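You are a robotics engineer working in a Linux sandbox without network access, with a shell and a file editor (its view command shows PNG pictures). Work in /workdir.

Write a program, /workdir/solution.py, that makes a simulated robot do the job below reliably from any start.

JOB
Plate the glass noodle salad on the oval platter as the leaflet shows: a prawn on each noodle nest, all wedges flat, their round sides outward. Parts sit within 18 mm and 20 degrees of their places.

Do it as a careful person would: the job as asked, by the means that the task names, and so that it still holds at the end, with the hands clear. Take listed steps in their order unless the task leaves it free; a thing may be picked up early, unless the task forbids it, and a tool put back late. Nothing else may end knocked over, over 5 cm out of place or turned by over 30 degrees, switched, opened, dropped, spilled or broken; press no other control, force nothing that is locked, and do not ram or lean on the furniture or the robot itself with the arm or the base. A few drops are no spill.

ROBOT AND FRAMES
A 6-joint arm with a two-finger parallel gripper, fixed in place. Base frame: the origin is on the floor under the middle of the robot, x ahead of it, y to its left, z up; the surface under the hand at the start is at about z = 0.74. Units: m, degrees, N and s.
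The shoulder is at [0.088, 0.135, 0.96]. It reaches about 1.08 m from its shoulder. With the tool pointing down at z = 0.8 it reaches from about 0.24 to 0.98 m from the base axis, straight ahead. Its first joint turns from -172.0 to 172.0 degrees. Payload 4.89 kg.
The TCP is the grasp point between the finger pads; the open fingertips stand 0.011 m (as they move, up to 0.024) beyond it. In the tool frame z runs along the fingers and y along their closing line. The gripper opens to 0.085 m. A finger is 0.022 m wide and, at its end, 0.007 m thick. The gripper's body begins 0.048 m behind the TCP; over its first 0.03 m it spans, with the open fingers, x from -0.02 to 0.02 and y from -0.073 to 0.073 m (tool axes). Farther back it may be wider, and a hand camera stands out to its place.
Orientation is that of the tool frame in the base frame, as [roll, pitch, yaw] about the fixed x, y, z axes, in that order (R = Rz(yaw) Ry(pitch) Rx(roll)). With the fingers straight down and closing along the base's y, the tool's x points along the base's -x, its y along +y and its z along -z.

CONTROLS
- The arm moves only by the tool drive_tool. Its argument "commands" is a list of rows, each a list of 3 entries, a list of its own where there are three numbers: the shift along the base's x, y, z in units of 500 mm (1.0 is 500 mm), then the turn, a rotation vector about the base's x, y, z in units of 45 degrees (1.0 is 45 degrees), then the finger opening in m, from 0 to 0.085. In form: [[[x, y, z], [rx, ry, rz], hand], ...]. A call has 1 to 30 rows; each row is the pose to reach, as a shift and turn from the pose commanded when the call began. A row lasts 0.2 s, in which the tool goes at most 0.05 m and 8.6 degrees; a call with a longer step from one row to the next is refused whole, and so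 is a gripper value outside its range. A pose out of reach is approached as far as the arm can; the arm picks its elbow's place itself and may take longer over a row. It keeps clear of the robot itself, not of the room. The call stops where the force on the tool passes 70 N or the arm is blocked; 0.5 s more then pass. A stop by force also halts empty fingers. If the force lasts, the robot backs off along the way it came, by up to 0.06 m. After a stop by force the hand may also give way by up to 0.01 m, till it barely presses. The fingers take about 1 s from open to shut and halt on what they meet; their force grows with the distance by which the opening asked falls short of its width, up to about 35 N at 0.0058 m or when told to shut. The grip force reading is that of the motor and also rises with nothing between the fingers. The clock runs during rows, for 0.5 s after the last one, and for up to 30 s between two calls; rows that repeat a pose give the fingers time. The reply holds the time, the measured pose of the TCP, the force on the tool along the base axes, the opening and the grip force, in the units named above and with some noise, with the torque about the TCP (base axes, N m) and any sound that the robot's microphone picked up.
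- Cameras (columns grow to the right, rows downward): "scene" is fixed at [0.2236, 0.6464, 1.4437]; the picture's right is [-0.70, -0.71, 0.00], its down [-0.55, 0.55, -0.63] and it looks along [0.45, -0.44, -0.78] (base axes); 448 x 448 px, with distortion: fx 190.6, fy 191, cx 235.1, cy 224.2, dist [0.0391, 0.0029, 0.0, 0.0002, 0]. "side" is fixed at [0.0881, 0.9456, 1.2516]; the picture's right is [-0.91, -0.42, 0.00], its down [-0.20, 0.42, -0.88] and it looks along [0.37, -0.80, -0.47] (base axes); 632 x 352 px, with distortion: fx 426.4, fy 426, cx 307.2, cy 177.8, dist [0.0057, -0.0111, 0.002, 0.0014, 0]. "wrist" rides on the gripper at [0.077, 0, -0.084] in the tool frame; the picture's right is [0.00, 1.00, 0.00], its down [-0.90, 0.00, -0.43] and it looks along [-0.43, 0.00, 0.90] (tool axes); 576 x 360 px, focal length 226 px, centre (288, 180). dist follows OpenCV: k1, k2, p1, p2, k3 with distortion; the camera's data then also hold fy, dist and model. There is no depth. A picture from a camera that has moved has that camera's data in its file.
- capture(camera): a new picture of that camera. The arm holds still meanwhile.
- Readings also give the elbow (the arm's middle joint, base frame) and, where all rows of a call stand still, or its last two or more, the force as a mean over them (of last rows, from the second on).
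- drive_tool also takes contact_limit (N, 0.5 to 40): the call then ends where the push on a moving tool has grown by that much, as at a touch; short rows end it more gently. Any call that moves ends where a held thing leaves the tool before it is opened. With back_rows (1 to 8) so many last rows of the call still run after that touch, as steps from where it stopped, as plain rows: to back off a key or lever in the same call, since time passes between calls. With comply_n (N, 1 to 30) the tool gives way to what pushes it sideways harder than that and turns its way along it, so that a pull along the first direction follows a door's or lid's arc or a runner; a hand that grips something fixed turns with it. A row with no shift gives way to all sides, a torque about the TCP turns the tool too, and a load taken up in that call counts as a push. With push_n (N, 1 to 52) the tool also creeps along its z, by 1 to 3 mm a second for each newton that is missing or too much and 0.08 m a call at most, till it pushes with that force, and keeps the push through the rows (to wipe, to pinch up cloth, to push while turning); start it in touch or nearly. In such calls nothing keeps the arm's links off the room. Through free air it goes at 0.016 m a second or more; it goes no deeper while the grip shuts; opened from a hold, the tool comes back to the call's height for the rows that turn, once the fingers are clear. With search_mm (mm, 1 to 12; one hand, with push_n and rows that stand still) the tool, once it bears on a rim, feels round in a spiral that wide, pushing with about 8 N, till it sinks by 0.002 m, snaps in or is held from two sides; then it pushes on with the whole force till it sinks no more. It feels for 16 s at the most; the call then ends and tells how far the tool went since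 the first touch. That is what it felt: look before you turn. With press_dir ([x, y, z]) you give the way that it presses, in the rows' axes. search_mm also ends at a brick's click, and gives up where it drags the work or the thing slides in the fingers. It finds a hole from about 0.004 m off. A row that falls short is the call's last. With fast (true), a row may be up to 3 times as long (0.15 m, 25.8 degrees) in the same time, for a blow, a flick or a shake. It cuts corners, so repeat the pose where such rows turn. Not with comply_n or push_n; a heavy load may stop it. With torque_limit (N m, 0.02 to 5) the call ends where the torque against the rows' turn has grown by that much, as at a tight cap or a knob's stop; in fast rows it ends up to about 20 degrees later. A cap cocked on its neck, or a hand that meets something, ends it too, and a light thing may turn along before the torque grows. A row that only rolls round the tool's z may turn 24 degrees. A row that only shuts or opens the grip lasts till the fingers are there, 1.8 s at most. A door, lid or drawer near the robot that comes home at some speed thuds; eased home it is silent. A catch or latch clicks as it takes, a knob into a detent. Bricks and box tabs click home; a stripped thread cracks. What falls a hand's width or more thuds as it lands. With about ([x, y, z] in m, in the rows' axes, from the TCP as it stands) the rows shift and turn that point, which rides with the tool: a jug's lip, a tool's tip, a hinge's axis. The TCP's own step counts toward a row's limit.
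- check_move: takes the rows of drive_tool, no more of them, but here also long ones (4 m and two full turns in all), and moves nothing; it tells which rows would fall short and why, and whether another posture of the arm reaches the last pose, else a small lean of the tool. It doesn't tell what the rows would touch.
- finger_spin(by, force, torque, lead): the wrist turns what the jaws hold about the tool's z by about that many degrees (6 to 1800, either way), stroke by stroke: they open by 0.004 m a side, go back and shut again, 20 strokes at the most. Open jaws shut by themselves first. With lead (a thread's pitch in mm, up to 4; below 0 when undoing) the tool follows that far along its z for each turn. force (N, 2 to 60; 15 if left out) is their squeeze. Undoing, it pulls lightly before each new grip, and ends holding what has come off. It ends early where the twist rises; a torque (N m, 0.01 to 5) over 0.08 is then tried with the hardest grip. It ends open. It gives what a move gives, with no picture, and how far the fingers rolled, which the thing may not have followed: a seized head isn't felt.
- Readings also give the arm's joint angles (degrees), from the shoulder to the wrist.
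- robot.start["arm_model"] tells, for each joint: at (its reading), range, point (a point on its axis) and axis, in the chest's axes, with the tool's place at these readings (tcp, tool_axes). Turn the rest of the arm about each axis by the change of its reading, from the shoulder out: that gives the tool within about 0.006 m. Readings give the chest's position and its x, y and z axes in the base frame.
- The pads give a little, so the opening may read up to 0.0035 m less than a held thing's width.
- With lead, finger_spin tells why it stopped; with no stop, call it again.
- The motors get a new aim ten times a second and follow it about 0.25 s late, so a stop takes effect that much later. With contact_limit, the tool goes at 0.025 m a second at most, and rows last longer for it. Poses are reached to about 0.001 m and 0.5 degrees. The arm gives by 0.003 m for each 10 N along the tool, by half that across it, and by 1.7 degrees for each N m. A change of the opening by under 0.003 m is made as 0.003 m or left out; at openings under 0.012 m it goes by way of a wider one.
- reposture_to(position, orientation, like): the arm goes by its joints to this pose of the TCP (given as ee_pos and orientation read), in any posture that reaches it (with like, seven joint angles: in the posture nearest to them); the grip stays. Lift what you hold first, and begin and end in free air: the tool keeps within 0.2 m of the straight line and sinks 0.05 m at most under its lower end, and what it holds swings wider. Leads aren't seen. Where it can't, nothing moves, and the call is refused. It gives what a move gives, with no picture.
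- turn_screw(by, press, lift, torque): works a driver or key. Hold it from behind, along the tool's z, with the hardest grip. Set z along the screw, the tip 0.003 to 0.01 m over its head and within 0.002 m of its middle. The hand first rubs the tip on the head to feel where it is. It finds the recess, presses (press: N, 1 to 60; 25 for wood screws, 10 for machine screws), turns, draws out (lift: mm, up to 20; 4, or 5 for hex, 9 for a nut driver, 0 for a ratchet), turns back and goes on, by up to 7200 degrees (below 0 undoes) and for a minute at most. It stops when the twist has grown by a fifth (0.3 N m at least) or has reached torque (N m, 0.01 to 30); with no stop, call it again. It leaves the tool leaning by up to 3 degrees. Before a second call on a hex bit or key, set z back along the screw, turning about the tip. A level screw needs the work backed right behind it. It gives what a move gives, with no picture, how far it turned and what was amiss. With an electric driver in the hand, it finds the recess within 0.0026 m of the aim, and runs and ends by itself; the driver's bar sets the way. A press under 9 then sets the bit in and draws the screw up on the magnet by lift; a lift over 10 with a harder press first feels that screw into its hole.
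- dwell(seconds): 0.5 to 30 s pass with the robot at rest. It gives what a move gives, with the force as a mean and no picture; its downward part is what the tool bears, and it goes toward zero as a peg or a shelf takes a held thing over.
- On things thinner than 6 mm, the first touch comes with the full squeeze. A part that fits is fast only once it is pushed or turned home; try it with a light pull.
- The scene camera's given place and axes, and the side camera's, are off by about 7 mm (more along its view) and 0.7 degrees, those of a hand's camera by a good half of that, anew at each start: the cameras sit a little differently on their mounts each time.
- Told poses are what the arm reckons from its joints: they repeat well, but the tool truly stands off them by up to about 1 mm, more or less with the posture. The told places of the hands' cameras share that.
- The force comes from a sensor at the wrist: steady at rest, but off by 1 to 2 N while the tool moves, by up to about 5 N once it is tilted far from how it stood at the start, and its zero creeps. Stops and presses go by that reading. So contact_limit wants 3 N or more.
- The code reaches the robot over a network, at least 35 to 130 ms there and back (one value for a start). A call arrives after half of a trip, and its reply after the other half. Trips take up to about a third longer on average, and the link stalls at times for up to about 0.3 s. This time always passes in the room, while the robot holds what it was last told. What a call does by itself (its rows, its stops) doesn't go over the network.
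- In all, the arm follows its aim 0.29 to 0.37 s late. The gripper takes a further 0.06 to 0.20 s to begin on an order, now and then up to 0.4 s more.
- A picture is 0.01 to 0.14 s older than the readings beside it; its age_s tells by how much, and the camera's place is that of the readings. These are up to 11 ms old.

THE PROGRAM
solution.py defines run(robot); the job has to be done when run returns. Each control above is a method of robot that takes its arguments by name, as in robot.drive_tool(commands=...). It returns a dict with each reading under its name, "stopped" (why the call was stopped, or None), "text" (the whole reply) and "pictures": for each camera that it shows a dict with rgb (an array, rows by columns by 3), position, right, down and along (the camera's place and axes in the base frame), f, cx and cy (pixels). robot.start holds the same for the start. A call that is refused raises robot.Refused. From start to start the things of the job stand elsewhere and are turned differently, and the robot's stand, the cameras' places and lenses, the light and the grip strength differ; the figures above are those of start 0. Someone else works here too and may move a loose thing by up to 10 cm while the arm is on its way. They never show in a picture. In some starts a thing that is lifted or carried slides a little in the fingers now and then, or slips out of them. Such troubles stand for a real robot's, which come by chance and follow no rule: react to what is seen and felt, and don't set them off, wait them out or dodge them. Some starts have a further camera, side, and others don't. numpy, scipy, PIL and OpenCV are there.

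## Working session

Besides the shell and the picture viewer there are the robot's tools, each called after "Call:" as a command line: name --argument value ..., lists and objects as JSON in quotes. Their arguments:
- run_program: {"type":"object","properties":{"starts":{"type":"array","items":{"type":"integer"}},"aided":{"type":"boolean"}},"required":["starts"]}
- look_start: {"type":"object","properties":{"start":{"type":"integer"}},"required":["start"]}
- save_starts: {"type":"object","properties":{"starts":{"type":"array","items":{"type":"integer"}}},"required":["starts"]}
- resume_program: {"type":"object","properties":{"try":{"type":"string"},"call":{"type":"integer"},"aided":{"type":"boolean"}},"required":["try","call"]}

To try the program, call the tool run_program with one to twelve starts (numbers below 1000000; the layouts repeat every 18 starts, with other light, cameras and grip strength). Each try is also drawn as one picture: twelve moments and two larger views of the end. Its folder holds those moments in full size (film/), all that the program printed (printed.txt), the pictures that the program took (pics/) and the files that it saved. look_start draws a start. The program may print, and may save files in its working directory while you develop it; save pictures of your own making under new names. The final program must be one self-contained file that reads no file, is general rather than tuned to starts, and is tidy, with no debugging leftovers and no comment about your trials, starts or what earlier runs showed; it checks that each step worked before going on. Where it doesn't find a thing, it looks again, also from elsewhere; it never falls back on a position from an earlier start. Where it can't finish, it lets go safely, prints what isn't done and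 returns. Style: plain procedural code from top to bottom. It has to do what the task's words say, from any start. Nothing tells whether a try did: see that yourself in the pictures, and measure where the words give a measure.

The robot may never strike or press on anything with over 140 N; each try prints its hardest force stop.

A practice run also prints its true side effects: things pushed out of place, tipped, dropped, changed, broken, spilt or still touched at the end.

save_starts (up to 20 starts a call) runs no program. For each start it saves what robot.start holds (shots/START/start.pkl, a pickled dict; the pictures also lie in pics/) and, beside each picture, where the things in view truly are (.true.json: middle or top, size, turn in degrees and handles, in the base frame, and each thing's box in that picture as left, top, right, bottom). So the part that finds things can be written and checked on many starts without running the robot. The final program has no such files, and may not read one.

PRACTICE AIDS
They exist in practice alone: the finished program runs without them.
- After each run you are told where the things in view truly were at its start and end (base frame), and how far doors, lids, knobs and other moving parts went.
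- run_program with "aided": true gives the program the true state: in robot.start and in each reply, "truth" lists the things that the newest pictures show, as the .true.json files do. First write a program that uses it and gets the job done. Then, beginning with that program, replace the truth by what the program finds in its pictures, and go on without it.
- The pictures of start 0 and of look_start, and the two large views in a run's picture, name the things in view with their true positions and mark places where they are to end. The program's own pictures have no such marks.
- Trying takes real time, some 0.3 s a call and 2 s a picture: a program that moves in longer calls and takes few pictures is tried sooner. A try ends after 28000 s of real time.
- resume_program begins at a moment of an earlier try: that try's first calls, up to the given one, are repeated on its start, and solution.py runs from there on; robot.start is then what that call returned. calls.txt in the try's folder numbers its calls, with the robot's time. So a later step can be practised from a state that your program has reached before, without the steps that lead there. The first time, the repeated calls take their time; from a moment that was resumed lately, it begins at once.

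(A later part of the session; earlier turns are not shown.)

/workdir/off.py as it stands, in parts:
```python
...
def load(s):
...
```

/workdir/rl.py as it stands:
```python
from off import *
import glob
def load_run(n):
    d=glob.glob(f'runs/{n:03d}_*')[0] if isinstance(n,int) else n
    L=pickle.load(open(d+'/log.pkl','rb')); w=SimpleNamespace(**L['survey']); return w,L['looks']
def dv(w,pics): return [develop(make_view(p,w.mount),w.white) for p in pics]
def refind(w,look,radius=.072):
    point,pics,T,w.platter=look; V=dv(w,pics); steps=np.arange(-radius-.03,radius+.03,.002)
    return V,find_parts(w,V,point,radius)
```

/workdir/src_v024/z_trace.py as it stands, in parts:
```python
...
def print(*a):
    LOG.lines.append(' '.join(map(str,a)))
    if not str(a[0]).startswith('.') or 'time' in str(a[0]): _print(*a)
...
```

Call:
run_program --starts '[225,226,227,228,229,230,231,232,233]'

```text
start 225: the program ran to its end; ended at 949 s after 778 calls; force stops 0; side effects: none; picture: runs/031_start225/film.png
truly, at the start (base frame, m): oval platter middle [0.373, 0.39, 0.751], turned -45.0 degrees; glass noodle nest middle [0.411, 0.127, 0.763], turned -126.0 degrees; prawn middle [0.689, 0.042, 0.747], turned 135.0 degrees; glass noodle nest middle [0.509, 0.184, 0.763], turned -62.0 degrees; prawn middle [0.569, 0.141, 0.757], turned -112.0 degrees; glass noodle nest middle [0.612, 0.239, 0.763], turned -83.0 degrees; prawn middle [0.535, -0.033, 0.757], turned -37.0 degrees; tomato wedge middle [0.125, 0.354, 0.746], turned -66.0 degrees; onion wedge middle [0.035, 0.517, 0.756], turned 176.0 degrees; tomato wedge middle [0.121, 0.518, 0.756], turned -62.0 degrees; onion wedge middle [0.058, 0.581, 0.756], turned -45.0 degrees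; tomato wedge middle [0.175, 0.571, 0.756], turned -28.0 degrees; onion wedge middle [0.112, 0.635, 0.756], turned -62.0 degrees; tomato wedge middle [0.305, 0.637, 0.746], turned -73.0 degrees; onion wedge middle [0.009, 0.677, 0.746], turned 152.0 degrees; lime wedge middle [0.636, 0.092, 0.756], turned -62.0 degrees
truly, at the end (base frame, m): oval platter middle [0.373, 0.39, 0.751], turned -45.0 degrees; glass noodle nest middle [0.372, 0.391, 0.759], turned -170.0 degrees; prawn middle [0.332, 0.433, 0.779], turned -45.0 degrees; glass noodle nest middle [0.332, 0.433, 0.759], turned -61.0 degrees; prawn middle [0.413, 0.351, 0.779], turned 35.0 degrees; glass noodle nest middle [0.416, 0.35, 0.759], turned -82.0 degrees; prawn middle [0.373, 0.391, 0.779], turned -5.0 degrees; tomato wedge middle [0.276, 0.406, 0.752], turned 136.0 degrees; onion wedge middle [0.433, 0.416, 0.752], turned -45.0 degrees; tomato wedge middle [0.311, 0.366, 0.752], turned 136.0 degrees; onion wedge middle [0.397, 0.451, 0.752], turned -44.0 degrees; tomato wedge middle [0.347, 0.33, 0.752], turned 135.0 degrees; onion wedge middle [0.356, 0.485, 0.752], turned -44.0 degrees; tomato wedge middle [0.387, 0.297, 0.752], turned 136.0 degrees; onion wedge middle [0.466, 0.377, 0.752], turned -44.0 degrees; lime wedge middle [0.44, 0.291, 0.752], turned -135.0 degrees

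start 226: the program ran to its end; ended at 999 s after 802 calls; force stops 0; side effects: none; picture: runs/031_start226/film.png
truly, at the start (base frame, m): oval platter middle [0.356, 0.611, 0.751], turned -50.0 degrees; glass noodle nest middle [0.547, 0.175, 0.763], turned -98.0 degrees; prawn middle [0.658, 0.196, 0.747], turned -117.0 degrees; glass noodle nest middle [0.509, 0.396, 0.763], turned -62.0 degrees; prawn middle [0.562, 0.336, 0.757], turned -45.0 degrees; glass noodle nest middle [0.351, 0.358, 0.753], turned -140.0 degrees; prawn middle [0.627, 0.452, 0.757], turned 111.0 degrees; tomato wedge middle [0.017, 0.957, 0.746], turned 26.0 degrees; onion wedge middle [-0.012, 0.684, 0.754], turned 9.0 degrees; tomato wedge middle [0.121, 0.73, 0.756], turned -62.0 degrees; onion wedge middle [0.058, 0.793, 0.756], turned -45.0 degrees; tomato wedge middle [0.175, 0.783, 0.756], turned -28.0 degrees; onion wedge middle [0.101, 0.819, 0.756], turned 48.0 degrees; tomato wedge middle [-0.089, 0.805, 0.746], turned 60.0 degrees; onion wedge middle [0.106, 0.992, 0.746], turned -79.0 degrees; lime wedge middle [0.636, 0.304, 0.756], turned -62.0 degrees
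truly, at the end (base frame, m): oval platter middle [0.356, 0.611, 0.751], turned -50.0 degrees; glass noodle nest middle [0.393, 0.565, 0.759], turned -103.0 degrees; prawn middle [0.318, 0.655, 0.779], turned -50.0 degrees; glass noodle nest middle [0.356, 0.612, 0.759], turned -21.0 degrees; prawn middle [0.356, 0.611, 0.779], turned -11.0 degrees; glass noodle nest middle [0.319, 0.655, 0.759], turned -145.0 degrees; prawn middle [0.394, 0.566, 0.779], turned 30.0 degrees; tomato wedge middle [0.364, 0.512, 0.752], turned 130.0 degrees; onion wedge middle [0.418, 0.628, 0.752], turned -50.0 degrees; tomato wedge middle [0.262, 0.633, 0.752], turned 130.0 degrees; onion wedge middle [0.385, 0.669, 0.752], turned -50.0 degrees; tomato wedge middle [0.293, 0.59, 0.752], turned 131.0 degrees; onion wedge middle [0.348, 0.705, 0.752], turned -50.0 degrees; tomato wedge middle [0.326, 0.552, 0.752], turned 130.0 degrees; onion wedge middle [0.448, 0.587, 0.752], turned -50.0 degrees; lime wedge middle [0.45, 0.535, 0.752], turned -140.0 degrees

start 227: the program ran to its end; ended at 953 s after 810 calls; force stops 0; side effects: none; picture: runs/031_start227/film.png
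truly, at the start (base frame, m): oval platter middle [0.407, 0.532, 0.751], turned -43.0 degrees; glass noodle nest middle [0.507, 0.149, 0.758], turned 144.0 degrees; prawn middle [0.776, 0.214, 0.747], turned -79.0 degrees; glass noodle nest middle [0.583, 0.309, 0.763], turned -36.0 degrees; prawn middle [0.633, 0.265, 0.757], turned -45.0 degrees; glass noodle nest middle [0.697, 0.396, 0.763], turned 67.0 degrees; prawn middle [0.678, 0.18, 0.757], turned 62.0 degrees; tomato wedge middle [0.488, 0.692, 0.746], turned -49.0 degrees; onion wedge middle [0.056, 0.7, 0.756], turned -92.0 degrees; tomato wedge middle [0.192, 0.659, 0.756], turned -62.0 degrees; onion wedge middle [0.129, 0.723, 0.756], turned -45.0 degrees; tomato wedge middle [0.246, 0.713, 0.756], turned -28.0 degrees; onion wedge middle [0.182, 0.776, 0.756], turned -62.0 degrees; tomato wedge middle [0.106, 0.887, 0.746], turned 166.0 degrees; onion wedge middle [0.41, 0.928, 0.746], turned 21.0 degrees; lime wedge middle [0.623, 0.207, 0.756], turned 130.0 degrees
truly, at the end (base frame, m): oval platter middle [0.407, 0.532, 0.751], turned -43.0 degrees; glass noodle nest middle [0.45, 0.492, 0.759], turned 102.0 degrees; prawn middle [0.367, 0.574, 0.779], turned -45.0 degrees; glass noodle nest middle [0.366, 0.573, 0.759], turned -34.0 degrees; prawn middle [0.45, 0.495, 0.779], turned 35.0 degrees; glass noodle nest middle [0.408, 0.532, 0.759], turned 53.0 degrees; prawn middle [0.406, 0.532, 0.779], turned -3.0 degrees; tomato wedge middle [0.384, 0.471, 0.752], turned 137.0 degrees; onion wedge middle [0.502, 0.52, 0.752], turned -43.0 degrees; tomato wedge middle [0.311, 0.546, 0.752], turned 137.0 degrees; onion wedge middle [0.429, 0.593, 0.752], turned -43.0 degrees; tomato wedge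 middle [0.345, 0.508, 0.752], turned 137.0 degrees; onion wedge middle [0.389, 0.626, 0.752], turned -43.0 degrees; tomato wedge middle [0.426, 0.437, 0.752], turned 137.0 degrees; onion wedge middle [0.465, 0.561, 0.752], turned -43.0 degrees; lime wedge middle [0.508, 0.469, 0.752], turned -133.0 degrees
The bowl is not where it seemed to be.

start 228: the program ran to its end; ended at 1614 s after 1230 calls; force stops 0; side effects: none; picture: runs/031_start228/film.png
truly, at the start (base frame, m): oval platter middle [0.354, 0.449, 0.751], turned -42.0 degrees; glass noodle nest middle [0.705, 0.121, 0.753], turned 2.0 degrees; prawn middle [0.747, 0.274, 0.747], turned -46.0 degrees; glass noodle nest middle [0.509, 0.255, 0.763], turned -62.0 degrees; prawn middle [0.562, 0.194, 0.757], turned -45.0 degrees; glass noodle nest middle [0.787, 0.189, 0.753], turned -25.0 degrees; prawn middle [0.502, 0.523, 0.747], turned 132.0 degrees; tomato wedge middle [0.063, 0.475, 0.755], turned -15.0 degrees; onion wedge middle [0.002, 0.639, 0.756], turned 111.0 degrees; tomato wedge middle [0.121, 0.588, 0.756], turned -62.0 degrees; onion wedge middle [0.058, 0.652, 0.756], turned -45.0 degrees; tomato wedge middle [0.147, 0.633, 0.756], turned -55.0 degrees; onion wedge middle [0.125, 0.684, 0.756], turned 52.0 degrees; tomato wedge middle [0.366, 0.841, 0.746], turned -58.0 degrees; onion wedge middle [-0.001, 0.518, 0.746], turned 134.0 degrees; lime wedge middle [0.636, 0.163, 0.756], turned -62.0 degrees
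truly, at the end (base frame, m): oval platter middle [0.354, 0.449, 0.751], turned -42.0 degrees; glass noodle nest middle [0.355, 0.448, 0.759], turned -41.0 degrees; prawn middle [0.312, 0.489, 0.779], turned -43.0 degrees; glass noodle nest middle [0.312, 0.488, 0.759], turned -58.0 degrees; prawn middle [0.354, 0.449, 0.779], turned -3.0 degrees; glass noodle nest middle [0.399, 0.41, 0.759], turned -37.0 degrees; prawn middle [0.398, 0.41, 0.779], turned 38.0 degrees; tomato wedge middle [0.063, 0.475, 0.755], turned -15.0 degrees; onion wedge middle [0.45, 0.437, 0.752], turned -43.0 degrees; tomato wedge middle [0.259, 0.459, 0.752], turned 137.0 degrees; onion wedge middle [0.376, 0.51, 0.752], turned -42.0 degrees; tomato wedge middle [0.147, 0.633, 0.756], turned -55.0 degrees; onion wedge middle [0.335, 0.542, 0.752], turned -42.0 degrees; tomato wedge middle [0.366, 0.841, 0.746], turned -58.0 degrees; onion wedge middle [0.414, 0.475, 0.752], turned -43.0 degrees; lime wedge middle [0.458, 0.386, 0.752], turned -132.0 degrees
The tomato is not where it seemed to be.
The tomato is not where it seemed to be.
The tomato is not where it seemed to be.
The tomato is not where it seemed to be.
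The tomato is not where it seemed to be.
The tomato is not where it seemed to be.
The tomato is not where it seemed to be.
The tomato is not where it seemed to be.
The tomato is not where it seemed to be.
The tomato is not where it seemed to be.
The tomato is not where it seemed to be.
The tomato is not where it seemed to be.
The tomato is not where it seemed to be.
The tomato is not where it seemed to be.
The tomato is not where it seemed to be.
The tomato is not where it seemed to be.
The tomato is not where it seemed to be.
The tomato is not where it seemed to be.
The tomato is not where it seemed to be.
The tomato is not where it seemed to be.
The tomato is not where it seemed to be.
The tomato is not where it seemed to be.
The tomato is not where it seemed to be.
The tomato is not where it seemed to be.
The tomato is not where it seemed to be.
The tomato is not where it seemed to be.
The tomato is not where it seemed to be.
The tomato is not where it seemed to be.
The tomato is not where it seemed to be.
The tomato is not where it seemed to be.
The tomato is not where it seemed to be.
The tomato is not where it seemed to be.
The tomato is not where it seemed to be.
The tomato is not where it seemed to be.
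The tomato is not where it seemed to be.
The tomato is not where it seemed to be.
Not done: the tomato at x = -0.026 m, y = -0.06 m on the platter.
Not done: the tomato at x = 0.026 m, y = -0.06 m on the platter.
Not done: the tomato at x = 0.078 m, y = -0.056 m on the platter.

start 229: the program ran to its end; ended at 1046 s after 830 calls; force stops 0; side effects: none; picture: runs/031_start229/film.png
truly, at the start (base frame, m): oval platter middle [0.509, 0.117, 0.751], turned -89.0 degrees; glass noodle nest middle [0.546, -0.245, 0.763], turned 53.0 degrees; prawn middle [0.265, -0.008, 0.747], turned 149.0 degrees; glass noodle nest middle [0.457, -0.125, 0.763], turned -32.0 degrees; prawn middle [0.435, -0.21, 0.757], turned -90.0 degrees; glass noodle nest middle [0.606, -0.351, 0.753], turned -43.0 degrees; prawn middle [0.504, -0.359, 0.747], turned -58.0 degrees; tomato wedge middle [0.32, 0.285, 0.746], turned -63.0 degrees; onion wedge middle [0.298, 0.507, 0.756], turned 86.0 degrees; tomato wedge middle [0.395, 0.394, 0.756], turned -99.0 degrees; onion wedge middle [0.402, 0.47, 0.756], turned -90.0 degrees; tomato wedge middle [0.478, 0.38, 0.756], turned -73.0 degrees; onion wedge middle [0.478, 0.47, 0.756], turned -107.0 degrees; tomato wedge middle [0.329, 0.167, 0.746], turned -41.0 degrees; onion wedge middle [0.259, 0.385, 0.746], turned 0.0 degrees; lime wedge middle [0.465, -0.285, 0.756], turned -107.0 degrees
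truly, at the end (base frame, m): oval platter middle [0.509, 0.117, 0.751], turned -89.0 degrees; glass noodle nest middle [0.509, 0.118, 0.759], turned 8.0 degrees; prawn middle [0.513, 0.059, 0.779], turned -9.0 degrees; glass noodle nest middle [0.509, 0.175, 0.759], turned -30.0 degrees; prawn middle [0.511, 0.118, 0.779], turned -48.0 degrees; glass noodle nest middle [0.512, 0.058, 0.759], turned -43.0 degrees; prawn middle [0.51, 0.175, 0.779], turned -89.0 degrees; tomato wedge middle [0.449, 0.142, 0.752], turned 91.0 degrees; onion wedge middle [0.568, 0.041, 0.752], turned -89.0 degrees; tomato wedge middle [0.451, 0.091, 0.752], turned 91.0 degrees; onion wedge middle [0.57, 0.145, 0.752], turned -88.0 degrees; tomato wedge middle [0.456, 0.039, 0.752], turned 91.0 degrees; onion wedge middle [0.564, 0.197, 0.752], turned -89.0 degrees; tomato wedge middle [0.454, 0.194, 0.752], turned 91.0 degrees; onion wedge middle [0.57, 0.093, 0.752], turned -89.0 degrees; lime wedge middle [0.535, -0.001, 0.752], turned -179.0 degrees
Looking for another tomato.

start 230: the program ran to its end; ended at 949 s after 807 calls; force stops 0; side effects: none; picture: runs/031_start230/film.png
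truly, at the start (base frame, m): oval platter middle [0.494, 0.439, 0.751], turned 135.0 degrees; glass noodle nest middle [0.524, 0.148, 0.759], turned -21.0 degrees; prawn middle [0.381, 0.269, 0.747], turned -7.0 degrees; glass noodle nest middle [0.638, 0.261, 0.763], turned -109.0 degrees; prawn middle [0.709, 0.201, 0.757], turned -45.0 degrees; glass noodle nest middle [0.882, 0.278, 0.759], turned -97.0 degrees; prawn middle [0.823, 0.091, 0.747], turned -50.0 degrees; tomato wedge middle [0.122, 0.743, 0.746], turned -167.0 degrees; onion wedge middle [0.121, 0.582, 0.756], turned 120.0 degrees; tomato wedge middle [0.241, 0.603, 0.756], turned 64.0 degrees; onion wedge middle [0.206, 0.65, 0.756], turned -49.0 degrees; tomato wedge middle [0.304, 0.648, 0.756], turned -62.0 degrees; onion wedge middle [0.263, 0.699, 0.756], turned -66.0 degrees; tomato wedge middle [0.19, 0.822, 0.746], turned 29.0 degrees; onion wedge middle [0.538, 0.668, 0.746], turned 46.0 degrees; lime wedge middle [0.784, 0.17, 0.756], turned -62.0 degrees
truly, at the end (base frame, m): oval platter middle [0.494, 0.439, 0.751], turned 135.0 degrees; glass noodle nest middle [0.495, 0.439, 0.759], turned 24.0 degrees; prawn middle [0.535, 0.399, 0.779], turned 35.0 degrees; glass noodle nest middle [0.455, 0.48, 0.759], turned -109.0 degrees; prawn middle [0.493, 0.438, 0.779], turned -7.0 degrees; glass noodle nest middle [0.536, 0.4, 0.759], turned -83.0 degrees; prawn middle [0.455, 0.48, 0.779], turned -47.0 degrees; tomato wedge middle [0.471, 0.377, 0.752], turned 135.0 degrees; onion wedge middle [0.591, 0.422, 0.752], turned -45.0 degrees; tomato wedge middle [0.434, 0.415, 0.752], turned 135.0 degrees; onion wedge middle [0.555, 0.463, 0.752], turned -45.0 degrees; tomato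 wedge middle [0.401, 0.453, 0.752], turned 135.0 degrees; onion wedge middle [0.519, 0.5, 0.752], turned -45.0 degrees; tomato wedge middle [0.51, 0.343, 0.752], turned 135.0 degrees; onion wedge middle [0.48, 0.533, 0.752], turned -45.0 degrees; lime wedge middle [0.563, 0.339, 0.752], turned -135.0 degrees

start 231: the program ran to its end; ended at 972 s after 785 calls; force stops 0; side effects: none; picture: runs/031_start231/film.png
truly, at the start (base frame, m): oval platter middle [0.593, 0.071, 0.751], turned 5.0 degrees; glass noodle nest middle [0.418, -0.125, 0.759], turned 167.0 degrees; prawn middle [0.516, -0.279, 0.757], turned 157.0 degrees; glass noodle nest middle [0.59, -0.13, 0.763], turned -107.0 degrees; prawn middle [0.57, -0.204, 0.757], turned 56.0 degrees; glass noodle nest middle [0.755, -0.332, 0.759], turned 178.0 degrees; prawn middle [0.42, -0.207, 0.752], turned 164.0 degrees; tomato wedge middle [0.508, 0.265, 0.746], turned -37.0 degrees; onion wedge middle [0.47, 0.507, 0.756], turned 24.0 degrees; tomato wedge middle [0.552, 0.38, 0.756], turned -107.0 degrees; onion wedge middle [0.552, 0.47, 0.756], turned -90.0 degrees; tomato wedge middle [0.628, 0.38, 0.756], turned -73.0 degrees; onion wedge middle [0.628, 0.47, 0.756], turned -107.0 degrees; tomato wedge middle [0.678, 0.237, 0.746], turned 124.0 degrees; onion wedge middle [0.77, 0.563, 0.746], turned 70.0 degrees; lime wedge middle [0.615, -0.285, 0.756], turned -107.0 degrees
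truly, at the end (base frame, m): oval platter middle [0.593, 0.071, 0.751], turned 5.0 degrees; glass noodle nest middle [0.591, 0.071, 0.759], turned 172.0 degrees; prawn middle [0.653, 0.074, 0.779], turned -175.0 degrees; glass noodle nest middle [0.652, 0.074, 0.759], turned -101.0 degrees; prawn middle [0.535, 0.066, 0.779], turned -96.0 degrees; glass noodle nest middle [0.534, 0.067, 0.759], turned -177.0 degrees; prawn middle [0.593, 0.071, 0.779], turned -137.0 degrees; tomato wedge middle [0.614, 0.133, 0.752], turned 4.0 degrees; onion wedge middle [0.572, 0.009, 0.752], turned -175.0 degrees; tomato wedge middle [0.562, 0.129, 0.752], turned 5.0 degrees; onion wedge middle [0.625, 0.013, 0.752], turned -175.0 degrees; tomato wedge middle [0.511, 0.121, 0.752], turned 4.0 degrees; onion wedge middle [0.677, 0.022, 0.752], turned -175.0 degrees; tomato wedge middle [0.667, 0.134, 0.752], turned 4.0 degrees; onion wedge middle [0.522, 0.008, 0.752], turned -175.0 degrees; lime wedge middle [0.477, 0.04, 0.752], turned 95.0 degrees

start 232: the program ran to its end; ended at 1015 s after 831 calls; force stops 0; side effects: none; picture: runs/031_start232/film.png
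truly, at the start (base frame, m): oval platter middle [0.431, 0.137, 0.751], turned 149.0 degrees; glass noodle nest middle [0.291, -0.331, 0.76], turned -16.0 degrees; prawn middle [0.396, -0.337, 0.751], turned 101.0 degrees; glass noodle nest middle [0.44, -0.13, 0.763], turned -107.0 degrees; prawn middle [0.461, -0.195, 0.757], turned 178.0 degrees; glass noodle nest middle [0.569, -0.364, 0.753], turned 111.0 degrees; prawn middle [0.477, -0.377, 0.747], turned 120.0 degrees; tomato wedge middle [0.509, 0.594, 0.746], turned 144.0 degrees; onion wedge middle [0.299, 0.453, 0.756], turned -30.0 degrees; tomato wedge middle [0.402, 0.38, 0.756], turned -107.0 degrees; onion wedge middle [0.402, 0.47, 0.756], turned -90.0 degrees; tomato wedge middle [0.478, 0.38, 0.756], turned -73.0 degrees; onion wedge middle [0.453, 0.468, 0.756], turned -59.0 degrees; tomato wedge middle [0.403, 0.557, 0.746], turned -8.0 degrees; onion wedge middle [0.562, 0.375, 0.756], turned 79.0 degrees; lime wedge middle [0.454, -0.269, 0.756], turned 25.0 degrees
truly, at the end (base frame, m): oval platter middle [0.431, 0.137, 0.751], turned 149.0 degrees; glass noodle nest middle [0.432, 0.137, 0.759], turned -16.0 degrees; prawn middle [0.434, 0.137, 0.779], turned 9.0 degrees; glass noodle nest middle [0.381, 0.166, 0.759], turned -108.0 degrees; prawn middle [0.481, 0.108, 0.779], turned 50.0 degrees; glass noodle nest middle [0.48, 0.108, 0.759], turned 109.0 degrees; prawn middle [0.382, 0.165, 0.779], turned -30.0 degrees; tomato wedge middle [0.469, 0.049, 0.752], turned 149.0 degrees; onion wedge middle [0.527, 0.145, 0.752], turned -31.0 degrees; tomato wedge middle [0.337, 0.127, 0.752], turned 149.0 degrees; onion wedge middle [0.484, 0.175, 0.752], turned -31.0 degrees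; tomato wedge middle [0.379, 0.098, 0.752], turned 149.0 degrees; onion wedge middle [0.439, 0.202, 0.752], turned -31.0 degrees; tomato wedge middle [0.424, 0.071, 0.752], turned 149.0 degrees; onion wedge middle [0.393, 0.224, 0.752], turned -31.0 degrees; lime wedge middle [0.545, 0.095, 0.752], turned -120.0 degrees

start 233: the program ran to its end; ended at 1129 s after 937 calls; force stops 0; side effects: none; picture: runs/031_start233/film.png
truly, at the start (base frame, m): oval platter middle [0.366, 0.478, 0.751], turned -145.0 degrees; glass noodle nest middle [0.403, 0.192, 0.763], turned 155.0 degrees; prawn middle [0.467, 0.082, 0.747], turned 142.0 degrees; glass noodle nest middle [0.51, 0.267, 0.763], turned -56.0 degrees; prawn middle [0.581, 0.216, 0.757], turned -46.0 degrees; glass noodle nest middle [0.778, 0.259, 0.76], turned -147.0 degrees; prawn middle [0.747, 0.146, 0.747], turned -108.0 degrees; tomato wedge middle [0.249, 0.612, 0.751], turned 152.0 degrees; onion wedge middle [0.012, 0.606, 0.756], turned -15.0 degrees; tomato wedge middle [0.157, 0.624, 0.756], turned -62.0 degrees; onion wedge middle [0.093, 0.687, 0.756], turned -45.0 degrees; tomato wedge middle [0.211, 0.677, 0.756], turned -28.0 degrees; onion wedge middle [0.14, 0.702, 0.756], turned 137.0 degrees; tomato wedge middle [0.272, 0.878, 0.746], turned -76.0 degrees; onion wedge middle [0.179, 0.856, 0.754], turned -106.0 degrees; lime wedge middle [0.659, 0.197, 0.756], turned -95.0 degrees
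truly, at the end (base frame, m): oval platter middle [0.366, 0.478, 0.751], turned -145.0 degrees; glass noodle nest middle [0.366, 0.477, 0.759], turned 160.0 degrees; prawn middle [0.316, 0.441, 0.779], turned 36.0 degrees; glass noodle nest middle [0.318, 0.443, 0.759], turned -52.0 degrees; prawn middle [0.411, 0.51, 0.779], turned 115.0 degrees; glass noodle nest middle [0.413, 0.51, 0.759], turned -142.0 degrees; prawn middle [0.365, 0.476, 0.779], turned 73.0 degrees; tomato wedge middle [0.335, 0.387, 0.752], turned -145.0 degrees; onion wedge middle [0.352, 0.541, 0.752], turned 35.0 degrees; tomato wedge middle [0.379, 0.414, 0.752], turned -145.0 degrees; onion wedge middle [0.31, 0.511, 0.752], turned 35.0 degrees; tomato wedge middle [0.421, 0.444, 0.752], turned -145.0 degrees; onion wedge middle [0.269, 0.477, 0.752], turned 36.0 degrees; tomato wedge middle [0.463, 0.477, 0.752], turned -144.0 degrees; onion wedge middle [0.396, 0.567, 0.752], turned 36.0 degrees; lime wedge middle [0.449, 0.564, 0.752], turned -55.0 degrees
Looking for another prawn.
```

```bash
cd /workdir && cat t46.py; python3 - <<'EOF'
import json,glob,numpy as np
fs=sorted(glob.glob('runs/031_start228/pics/*_wrist.json'),key=lambda f:int(f.split('/')[-1].split('_')[0]))
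print(len(fs)); print(json.load(open(fs[5])).keys())
for f in fs[-175:-150]:
    j=json.load(open(f)); p=np.array(j['position']); a=np.array(j['along']); hit=p+a*(0.755-p[2])/a[2]
    print(f.split('/')[-1],np.round(p,3),np.round(a,2),np.round(hit,3))
EOF
```

```text
# crops of looks at a given point: python t46.py dir i,j,k x,y,z [size]
from rl import *
w,L=load_run('runs/'+sys.argv[1]); ims=[]; size=float(sys.argv[4]) if len(sys.argv)>4 else .1
P=np.array(eval(sys.argv[3]))/1000
for i in map(int,sys.argv[2].split(',')):
    for v in dv(w,L[i][1]):
        im=crop(v,P,None,size,200); cv2.putText(im,f'{i}',(3,14),0,.45,(255,255,255)); ims.append(im)
cv2.imwrite('pics/a.png',mont(ims,6))
252
dict_keys(['position', 'right', 'down', 'along', 'f', 'cx', 'cy', 'age_s'])
555_wrist.json [0.083 0.469 0.915] [-0.41  0.11 -0.9 ] [0.01  0.489 0.755]
558_wrist.json [0.139 0.454 0.905] [-0.41  0.12 -0.9 ] [0.071 0.473 0.755]
561_wrist.json [0.043 0.479 1.05 ] [-0.41  0.11 -0.9 ] [-0.093  0.516  0.755]
564_wrist.json [0.139 0.455 1.04 ] [-0.42  0.11 -0.9 ] [0.008 0.491 0.755]
571_wrist.json [0.082 0.469 0.915] [-0.41  0.11 -0.9 ] [0.009 0.489 0.755]
574_wrist.json [0.137 0.453 0.905] [-0.41  0.12 -0.9 ] [0.069 0.473 0.755]
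578_wrist.json [0.042 0.48  1.05 ] [-0.42  0.12 -0.9 ] [-0.094  0.517  0.755]
581_wrist.json [0.139 0.454 1.039] [-0.42  0.12 -0.9 ] [0.008 0.49  0.755]
588_wrist.json [0.081 0.469 0.915] [-0.41  0.11 -0.91] [0.008 0.488 0.755]
591_wrist.json [0.139 0.454 0.904] [-0.42  0.12 -0.9 ] [0.07  0.474 0.755]
594_wrist.json [0.042 0.48  1.05 ] [-0.42  0.11 -0.9 ] [-0.094  0.516  0.755]
598_wrist.json [0.139 0.454 1.04 ] [-0.42  0.11 -0.9 ] [0.008 0.49  0.755]
605_wrist.json [0.081 0.469 0.915] [-0.41  0.11 -0.9 ] [0.008 0.489 0.755]
608_wrist.json [0.138 0.454 0.905] [-0.41  0.12 -0.9 ] [0.069 0.474 0.755]
611_wrist.json [0.042 0.479 1.05 ] [-0.41  0.12 -0.9 ] [-0.093  0.518  0.755]
614_wrist.json [0.139 0.453 1.04 ] [-0.41  0.12 -0.9 ] [0.009 0.491 0.755]
622_wrist.json [0.081 0.47  0.915] [-0.41  0.12 -0.9 ] [0.008 0.49  0.755]
625_wrist.json [0.139 0.454 0.905] [-0.42  0.11 -0.9 ] [0.07  0.473 0.755]
628_wrist.json [0.042 0.479 1.049] [-0.41  0.11 -0.9 ] [-0.093  0.516  0.755]
631_wrist.json [0.14  0.455 1.04 ] [-0.42  0.11 -0.9 ] [0.008 0.49  0.755]
638_wrist.json [0.081 0.47  0.914] [-0.41  0.11 -0.9 ] [0.008 0.489 0.755]
641_wrist.json [0.139 0.454 0.905] [-0.42  0.11 -0.9 ] [0.07  0.473 0.755]
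644_wrist.json [0.043 0.48  1.049] [-0.42  0.11 -0.9 ] [-0.093  0.516  0.755]
647_wrist.json [0.14  0.454 1.04 ] [-0.42  0.11 -0.9 ] [0.008 0.489 0.755]
655_wrist.json [0.08  0.47  0.915] [-0.41  0.11 -0.91] [0.008 0.489 0.755]
```

```bash
cd /workdir && cat src/e_parts.py
```

```text
# ---------------------------------------------------------------- finding the parts

LOW = 0.7  # a sighting less sure than this is passed over, and one surer than SURE is not doubted
SURE = 1.25
ON_NEST_BONUS = 0.3  # a prawn stands out less against the noodles
TUMBLED_BONUS = 0.1  # and a tumbled part is only looked for where one is missed
# The outline score from which a part counts as seen.
CLEAR_FIT = {"nest": 0.17, "prawn": 0.42, "onion": 0.42, "tomato": 0.42, "lime": 0.42, "bowl": 0.35}
CLEAR_FIT_TUMBLED_NEST = 0.24
# The usual ways in which a part lies, as tilts about its x, each with its handicap; and its tilts after a fall.
USUAL_TILTS = {"nest": {0: 0.0, 180: 0.1}, "bowl": {0: 0.0}, "prawn": {0: 0.0, 180: 0.12}}
USUAL_TILTS.update(dict.fromkeys(WEDGES, {0: 0.0, 90: 0.05, -90: 0.15}))
TUMBLED_TILTS = {"nest": range(0, 181, 20), "bowl": (), "prawn": range(0, 181, 30)}
TUMBLED_TILTS.update(dict.fromkeys(WEDGES, (0, 27, 54, 81)))


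def make_part(kind, pose, sure):
    """A part at a pose, with its stance: the turn that takes its own frame to one with z up as it lies."""
    R = pose.R @ turn([0, 1, 0], 180) if kind in WEDGES and pose.R[2, 2] < 0 else pose.R
    stance = np.eye(3) if R[2, 2] > 0 else turn([1, 0, 0], 180)
    if abs(R[2, 2]) < LEVEL:
        rise = 90 * round(heading(R[2]) / 90) if kind in WEDGES else heading(R[2])
        stance = turn([1, 0, 0], 90) @ turn(UP, 90 - rise)
    return make_pose(pose.p, R, kind=kind, stance=stance, sure=sure)


def colour_match(kind, colour):
    """How well colours suit a kind of part, from 0 to 1."""
    hue, strength = hue_of(colour)
    if kind == "tomato":
        return within(hue, 15, np.maximum(39, 25 + 13 * strength), 5) * within(strength, 0.6, 9, 0.3)
    if kind == "prawn":
        return within(hue, 10, 43, 6) * within(strength, 0.2, 0.7, 0.12)
    if kind == "lime":
        return within(hue, 88, 106, 12 + 18 * (hue > 100)) * within(strength, 0.42, 9, 0.15)
    if kind == "bowl":
        return within(hue, 42, 62, 7) * within(strength, 0.7, 9, 0.25)
    if kind == "nest":
        return within(hue, 62, 82, 7) * within(strength, 0.17, 0.5, 0.1)
    return within(colour[..., 1], -0.05, 0.07, 0.06) * within(colour[..., 2], -0.03, 0.22, 0.1)


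def likeness(kind, view, pixels):
    """A cheap cue for a kind of part: its colour, and for the pale ones their brightness or their strands."""
    colour = colour_at(view, pixels)
    match = colour_match(kind, colour)
    if kind == "onion":
        return np.clip(1.6 * (colour[..., 0] - colour[..., 2] + 1.5), 0, None)
    if kind == "nest":
        return 2.5 * match * np.linalg.norm(sample(view.broad, pixels), axis=-1)
    return match


def candidates(world, views, kind, points):
    """Points of a raster of 2 mm at which a kind of part may lie."""
    cue, distance = mosaic(views, points, lambda view, pixels: likeness(kind, view, pixels), 2)
    cue = morph(cue, cv2.MORPH_TOPHAT, 33 if kind in ROUND else 19)
    cue = cv2.GaussianBlur(cue, (0, 0), 3 if kind in WEDGES else 5)
    peaks = (cue == cv2.dilate(cue, np.ones((11, 11)))) & (cue > 0.14) & (distance < 0.7)
    peaks &= (furniture(world, points, -0.01) == 0) & (local(world.table, points)[..., 0] > world.near - 0.01)
    return points[peaks][np.argsort(-cue[peaks])]


def rough_poses(views, kind, xy, heights, stance):
    """For each height, the best of all turns and of the places round xy, for a part in the given stance."""
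    R = turn(UP, np.arange(0, 1 if kind in ROUND and tilt_of(stance) < 1 else 360, 10.0)) @ stance
    steps = 0.0015 * (np.arange(-16, 17) if kind == "nest" and stance[2, 2] < LEVEL else np.arange(-8, 9))
    places = grid(heights, xy[0] + steps, xy[1] + steps)[:, [1, 2, 0]]
    middle = places.mean(0)
    total = 0.0
    for view in views:
        pixels, normals = outline_in(view, outline_of(kind, stance)[::2], np.tile(middle, (len(R), 1)), R)
        shifts = (project(view, places) - project(view, middle)).astype(np.float32)
        found = sample(view.broad, pixels.astype(np.float32)[:, None] + shifts[None, :, None])
        total = total + np.einsum("ypmc,ymc->yp", found, normals.astype(np.float32)) / len(views)
    poses = []
    for scores, spots in zip(np.split(total, len(heights), axis=1), np.split(places, len(heights))):
        which, where = np.unravel_index(np.argmax(scores), scores.shape)
        poses.append(make_pose(spots[where], R[which], score=float(scores.max())))
    return poses


def settled(world, kind, pose, margin):
    """A level pose lowered onto what is under it, aslant if that is a board's edge; margin widens the boards."""
    sole = SOLE[kind] @ pose.R.T
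    plane = np.c_[np.ones(len(sole)), sole[:, :2]]
    height, *slope = linprog([1, 0, 0], -plane, -support(world, pose.p + sole, margin), bounds=(None, None)).x
    normal = unit(UP - at_height(slope, 0.0))
    tilt = turn(np.cross(UP, normal), np.degrees(np.arccos(normal[2])))
    return make_pose(at_height(pose.p, height + SIZE[kind][2] / 2 / normal[2]), tilt @ pose.R)


def ways_to_rest(world, kind, rough):
    """The different poses in which a part may come to rest from its rough poses, each with a handicap."""
    ways = []
    for margin in (0.0, -0.003, 0.003, -0.008, 0.008):
        for pose in rough:
            way = settled(world, kind, pose, margin)
            if all(abs(way.p[2] - old.p[2]) > 0.001 or apart(way.p, old.p) > 0.004 or angle_between(way.R, old.R) > 25
                   for old, _ in ways):
                ways.append((way, 4 * abs(margin)))
    return ways


def fit_resting(world, views, kind, xy, levels, stance):
    """The best pose of a part near xy that rests on one of the levels or across two of them, or None."""
    uneven = len(levels) > 1 and tilt_of(stance) < 45
    heights = np.array(levels + [np.mean(levels)] * uneven) - (BODY[kind] @ stance[2]).min()
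    rough = sorted(rough_poses(views, kind, xy, heights, stance), key=lambda pose: -pose.score)
    if rough[0].score * colour_fit(views, kind, rough[0]) < 0.85 * clear_fit(kind, stance):
        return None
    spin, stereo = 0 if kind in ROUND else 4, len(views) > 1
    poses = []
    for start, handicap in ways_to_rest(world, kind, rough) if uneven else [(pose, 0.0) for pose in rough]:
        lean = 1.5 * (tilt_of(start.R @ stance.T) > 2 and kind != "nest")
        fit = refine(views, outline_of(kind, stance), start, [0.001, 0.001, 0.0003 * stereo, lean, lean, spin], 7)
        fit.score *= 1 - 2 * handicap - 50 * abs(fit.p[2] - start.p[2])
        fit.p[2] = start.p[2]
        poses.append(fit)
    return max(poses, key=lambda pose: pose.score)


def strandedness(view, points):
    """High for the top of a nest, with its pale strands, and low for its smooth, deep yellow underside."""
    pixels = project(view, points)
    strength = hue_of(np.median(colour_at(view, pixels), axis=0))[1]
    return np.median(np.linalg.norm(sample(view.broad, pixels), axis=-1)) + 2 * (0.42 - strength)


def colour_fit(views, kind, pose):
    """How well the colours inside a part at that pose suit its kind, from 0.25 to 1."""
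    standing = is_standing(pose)
    inner = posed(pose, INNER[kind] * [1, 1, 0 if standing else np.sign(pose.R[2, 2])])
    matches = []
    for view in views:
        colour = np.median(colour_at(view, project(view, inner)), axis=0)
        match = colour_match("nest" if kind == "onion" and standing else kind, colour)
        if kind == "onion" and not standing:
            around = colour_at(view, project(view, posed(pose, BODY[kind] * [1.2, 1.4, 1])))
            match *= within(colour[0] - colour[2] - np.percentile(around[:, 0] - around[:, 2], 60), 0.12, 9, 0.12)
        matches.append(match)
    face = 1.0
    if kind == "nest" and not standing:
        strands = np.mean([strandedness(view, inner) for view in views])
        face = within(strands, 0.22, 9, 0.1) if is_upright(pose) else within(strands, -9, 0.18, 0.1)
    return min(1.0, 0.25 + 0.5 * face * (max(matches) + np.mean(matches)))


def clear_fit(kind, R):
    return CLEAR_FIT_TUMBLED_NEST if kind == "nest" and R[2, 2] < LEVEL else CLEAR_FIT[kind]


def shape_fit(views, kind, pose):
    """How clearly the views show the outline of a part at that pose; from 1 up it is taken to be there.

    Edges that all run one way, as those of a board or a finger, count for nothing.
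    """
    model = outline_of(kind, pose.R)
    shapes = []
    for view in views:
        pixels, normals = (values[0] for values in outline_in(view, model, pose.p[None], pose.R[None]))
        votes = (sample(view.sharp, pixels) * normals).sum(-1)
        crosswise = (votes.sum() - np.linalg.norm(votes @ unit(normals))) / (1 - np.linalg.norm(normals.sum(0)))
        shapes.append(min(votes.sum(), 1.15 * crosswise))
    return np.mean(shapes) / clear_fit(kind, pose.R)


def levels_round(world, point):
    """The heights of the surfaces that a part at about this point may rest on."""
    heights = support(world, np.r_[point[None], point + ring(0.015, 0.0, 12), point + ring(0.032, 0.0, 24)])
    levels = world.table.p[2] + np.array([0.0, LEAF_HEIGHT, BOARD_HEIGHT])
    return [float(level) for level in levels if (np.abs(heights - level) < 1e-7).any()] or [float(heights[0])]


def identify(world, views, kind, point, levels):
    """The part of that kind near the point, if it lies in one of the usual ways, or None."""
    near = [view for view in views if in_sight(world, view, point)]
    distances = np.array([np.linalg.norm(view.at - point) for view in near])
    near = [near[k] for k in np.argsort(distances)[:3] if distances[k] < 1.6 * distances.min()]
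    best = None
    for tilt, handicap in USUAL_TILTS[kind].items() if near else ():
        pose = fit_resting(world, near, kind, point, levels, turn([1, 0, 0], tilt))
        if pose is not None:
            part = make_part(kind, pose, shape_fit(near, kind, pose) * colour_fit(near, kind, pose) - handicap)
            part.sure += ON_NEST_BONUS * any(rides_on(part, nest) for nest in world.parts)
            best = part if best is None or part.sure > best.sure else best
        if best is not None and best.sure > SURE and kind != "prawn":
            break
    return best if best is not None and best.sure > LOW and not is_printed(world, best) else None


def is_printed(world, pose):
    """Whether a sighting is only one of the leaflet's drawings."""
    return leaflet_height(world, pose.p, 0.004) > 0


def can_rest(world, kind, pose, others):
    """Whether a part could stay at that pose: not sunk into its support, its middle between the points that bear it."""
    body = posed(pose, BODY[kind])
    borne = body[body[:, 2] < np.maximum(support(world, body, 0.003), parts_height(others, body, 0.003)) + 0.004]
    return (len(borne) > 0 and ((borne - pose.p) @ COMPASS.T).max(0).min() > -0.003
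            and (body[:, 2] - support(world, body, -0.004)).min() > -0.004)


def identify_tumbled(world, views, kind, point, others):
    """The part of that kind near the point, in any pose in which its support and the others may hold it, or None."""
    around = np.r_[point[None], point + ring(0.015, 0.0, 12)]
    floors = support(world, around)
    levels = np.arange(floors.min(), max(floors.max(), parts_height(others, around, 0.005).max()) + 0.003, 0.005)
    rough = []
    for tilt in TUMBLED_TILTS[kind]:
        for hinge in range(0, 1 if kind in ROUND or tilt % 180 == 0 else 360, 30):
            stance = turn([1, 0, 0], tilt) @ turn(UP, hinge)
            rough += rough_poses(views, kind, point, levels - (BODY[kind] @ stance[2]).min(), stance)
    rough.sort(key=lambda pose: -pose.score * colour_fit(views, kind, pose))
    parts = []
    for start in rough[:8]:
        pose = refine(views, outline_of(kind, start.R), start, [0.001, 0.001, 0.002, 7, 7, 7], 14)
        sure = shape_fit(views, kind, pose) * colour_fit(views, kind, pose) + TUMBLED_BONUS
        if sure > LOW and can_rest(world, kind, pose, others) and not is_printed(world, pose):
            parts.append(make_part(kind, pose, sure))
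    return max(parts, key=lambda part: part.sure, default=None)


def spots_for(world, views, kind, middle, radius, level):
    """The places within a radius of a point at which a kind of part may rest on that level."""
    steps = np.arange(-radius - 0.03, radius + 0.03, 0.002)
    points = sheet(make_pose(at_height(middle, level + SIZE[kind][2] - 0.003), np.eye(3)), steps, steps)
    return [spot for spot in candidates(world, views, kind, points) if apart(spot, middle) < radius + 0.01]


def surest(sightings):
    """Of sightings that exclude one another, the surest."""
    parts = []
    for part in sorted(filter(None, sightings), key=lambda part: -part.sure):
        if not any(clashes(part, other) for other in parts):
            parts.append(part)
    return parts


def find_parts(world, views, middle, radius, expected=()):
    """The parts that the views show within a radius of a point; expected ones are looked for where they last were."""
    nest_top = world.platter.p[2] + SIZE["nest"][2]
    found = []
    for kind, on_nest in [(kind, False) for kind in SIZE] + [("prawn", True)]:
        spots = spots_for(world, views, kind, middle, radius, nest_top if on_nest else world.table.p[2] + 0.005)
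        spots += [part.p for part in expected if part.kind == kind and (part.p[2] > nest_top) == on_nest
                  and all(apart(part.p, spot) > 0.008 for spot in spots)]
        for spot in spots:
            size = oval_size(local(world.platter, spot))
            if size < 1 or size > RIM and not on_nest:
                found.append(identify(world, views, kind, spot, [nest_top] if on_nest else levels_round(world, spot)))
    return surest(found)


def penetration(a, b):
    """How far two parts reach into one another."""
    ways = np.r_[COMPASS, a.R.T, -a.R.T, b.R.T, -b.R.T].T
    return ((posed(a, BODY[a.kind]) @ ways).max(0) - (posed(b, BODY[b.kind]) @ ways).min(0)).min()


def clashes(a, b):
    """Whether two parts would fill the same space, so that only one of them can be there."""
    _, width, height = np.add(SIZE[a.kind], SIZE[b.kind]) / 2
    alike = a.kind == b.kind
    close = apart(a.p, b.p) < 0.75 * width and abs(a.p[2] - b.p[2]) < height - 0.005 + 0.01 * alike
    return close and (alike or penetration(a, b) > 0.005)


def rides_on(part, nest):
    return nest.kind == "nest" and apart(part.p, nest.p) < 0.02 and part.p[2] > nest.p[2] + 0.012


def is_covered(part, others):
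    return any(apart(other.p, part.p) < 0.022 and other.p[2] > part.p[2] + 0.01 for other in others)


def is_upright(part):
    return part.R[2, 2] >= LEVEL


def is_standing(part):
    return abs(part.R[2, 2]) < LEVEL
```

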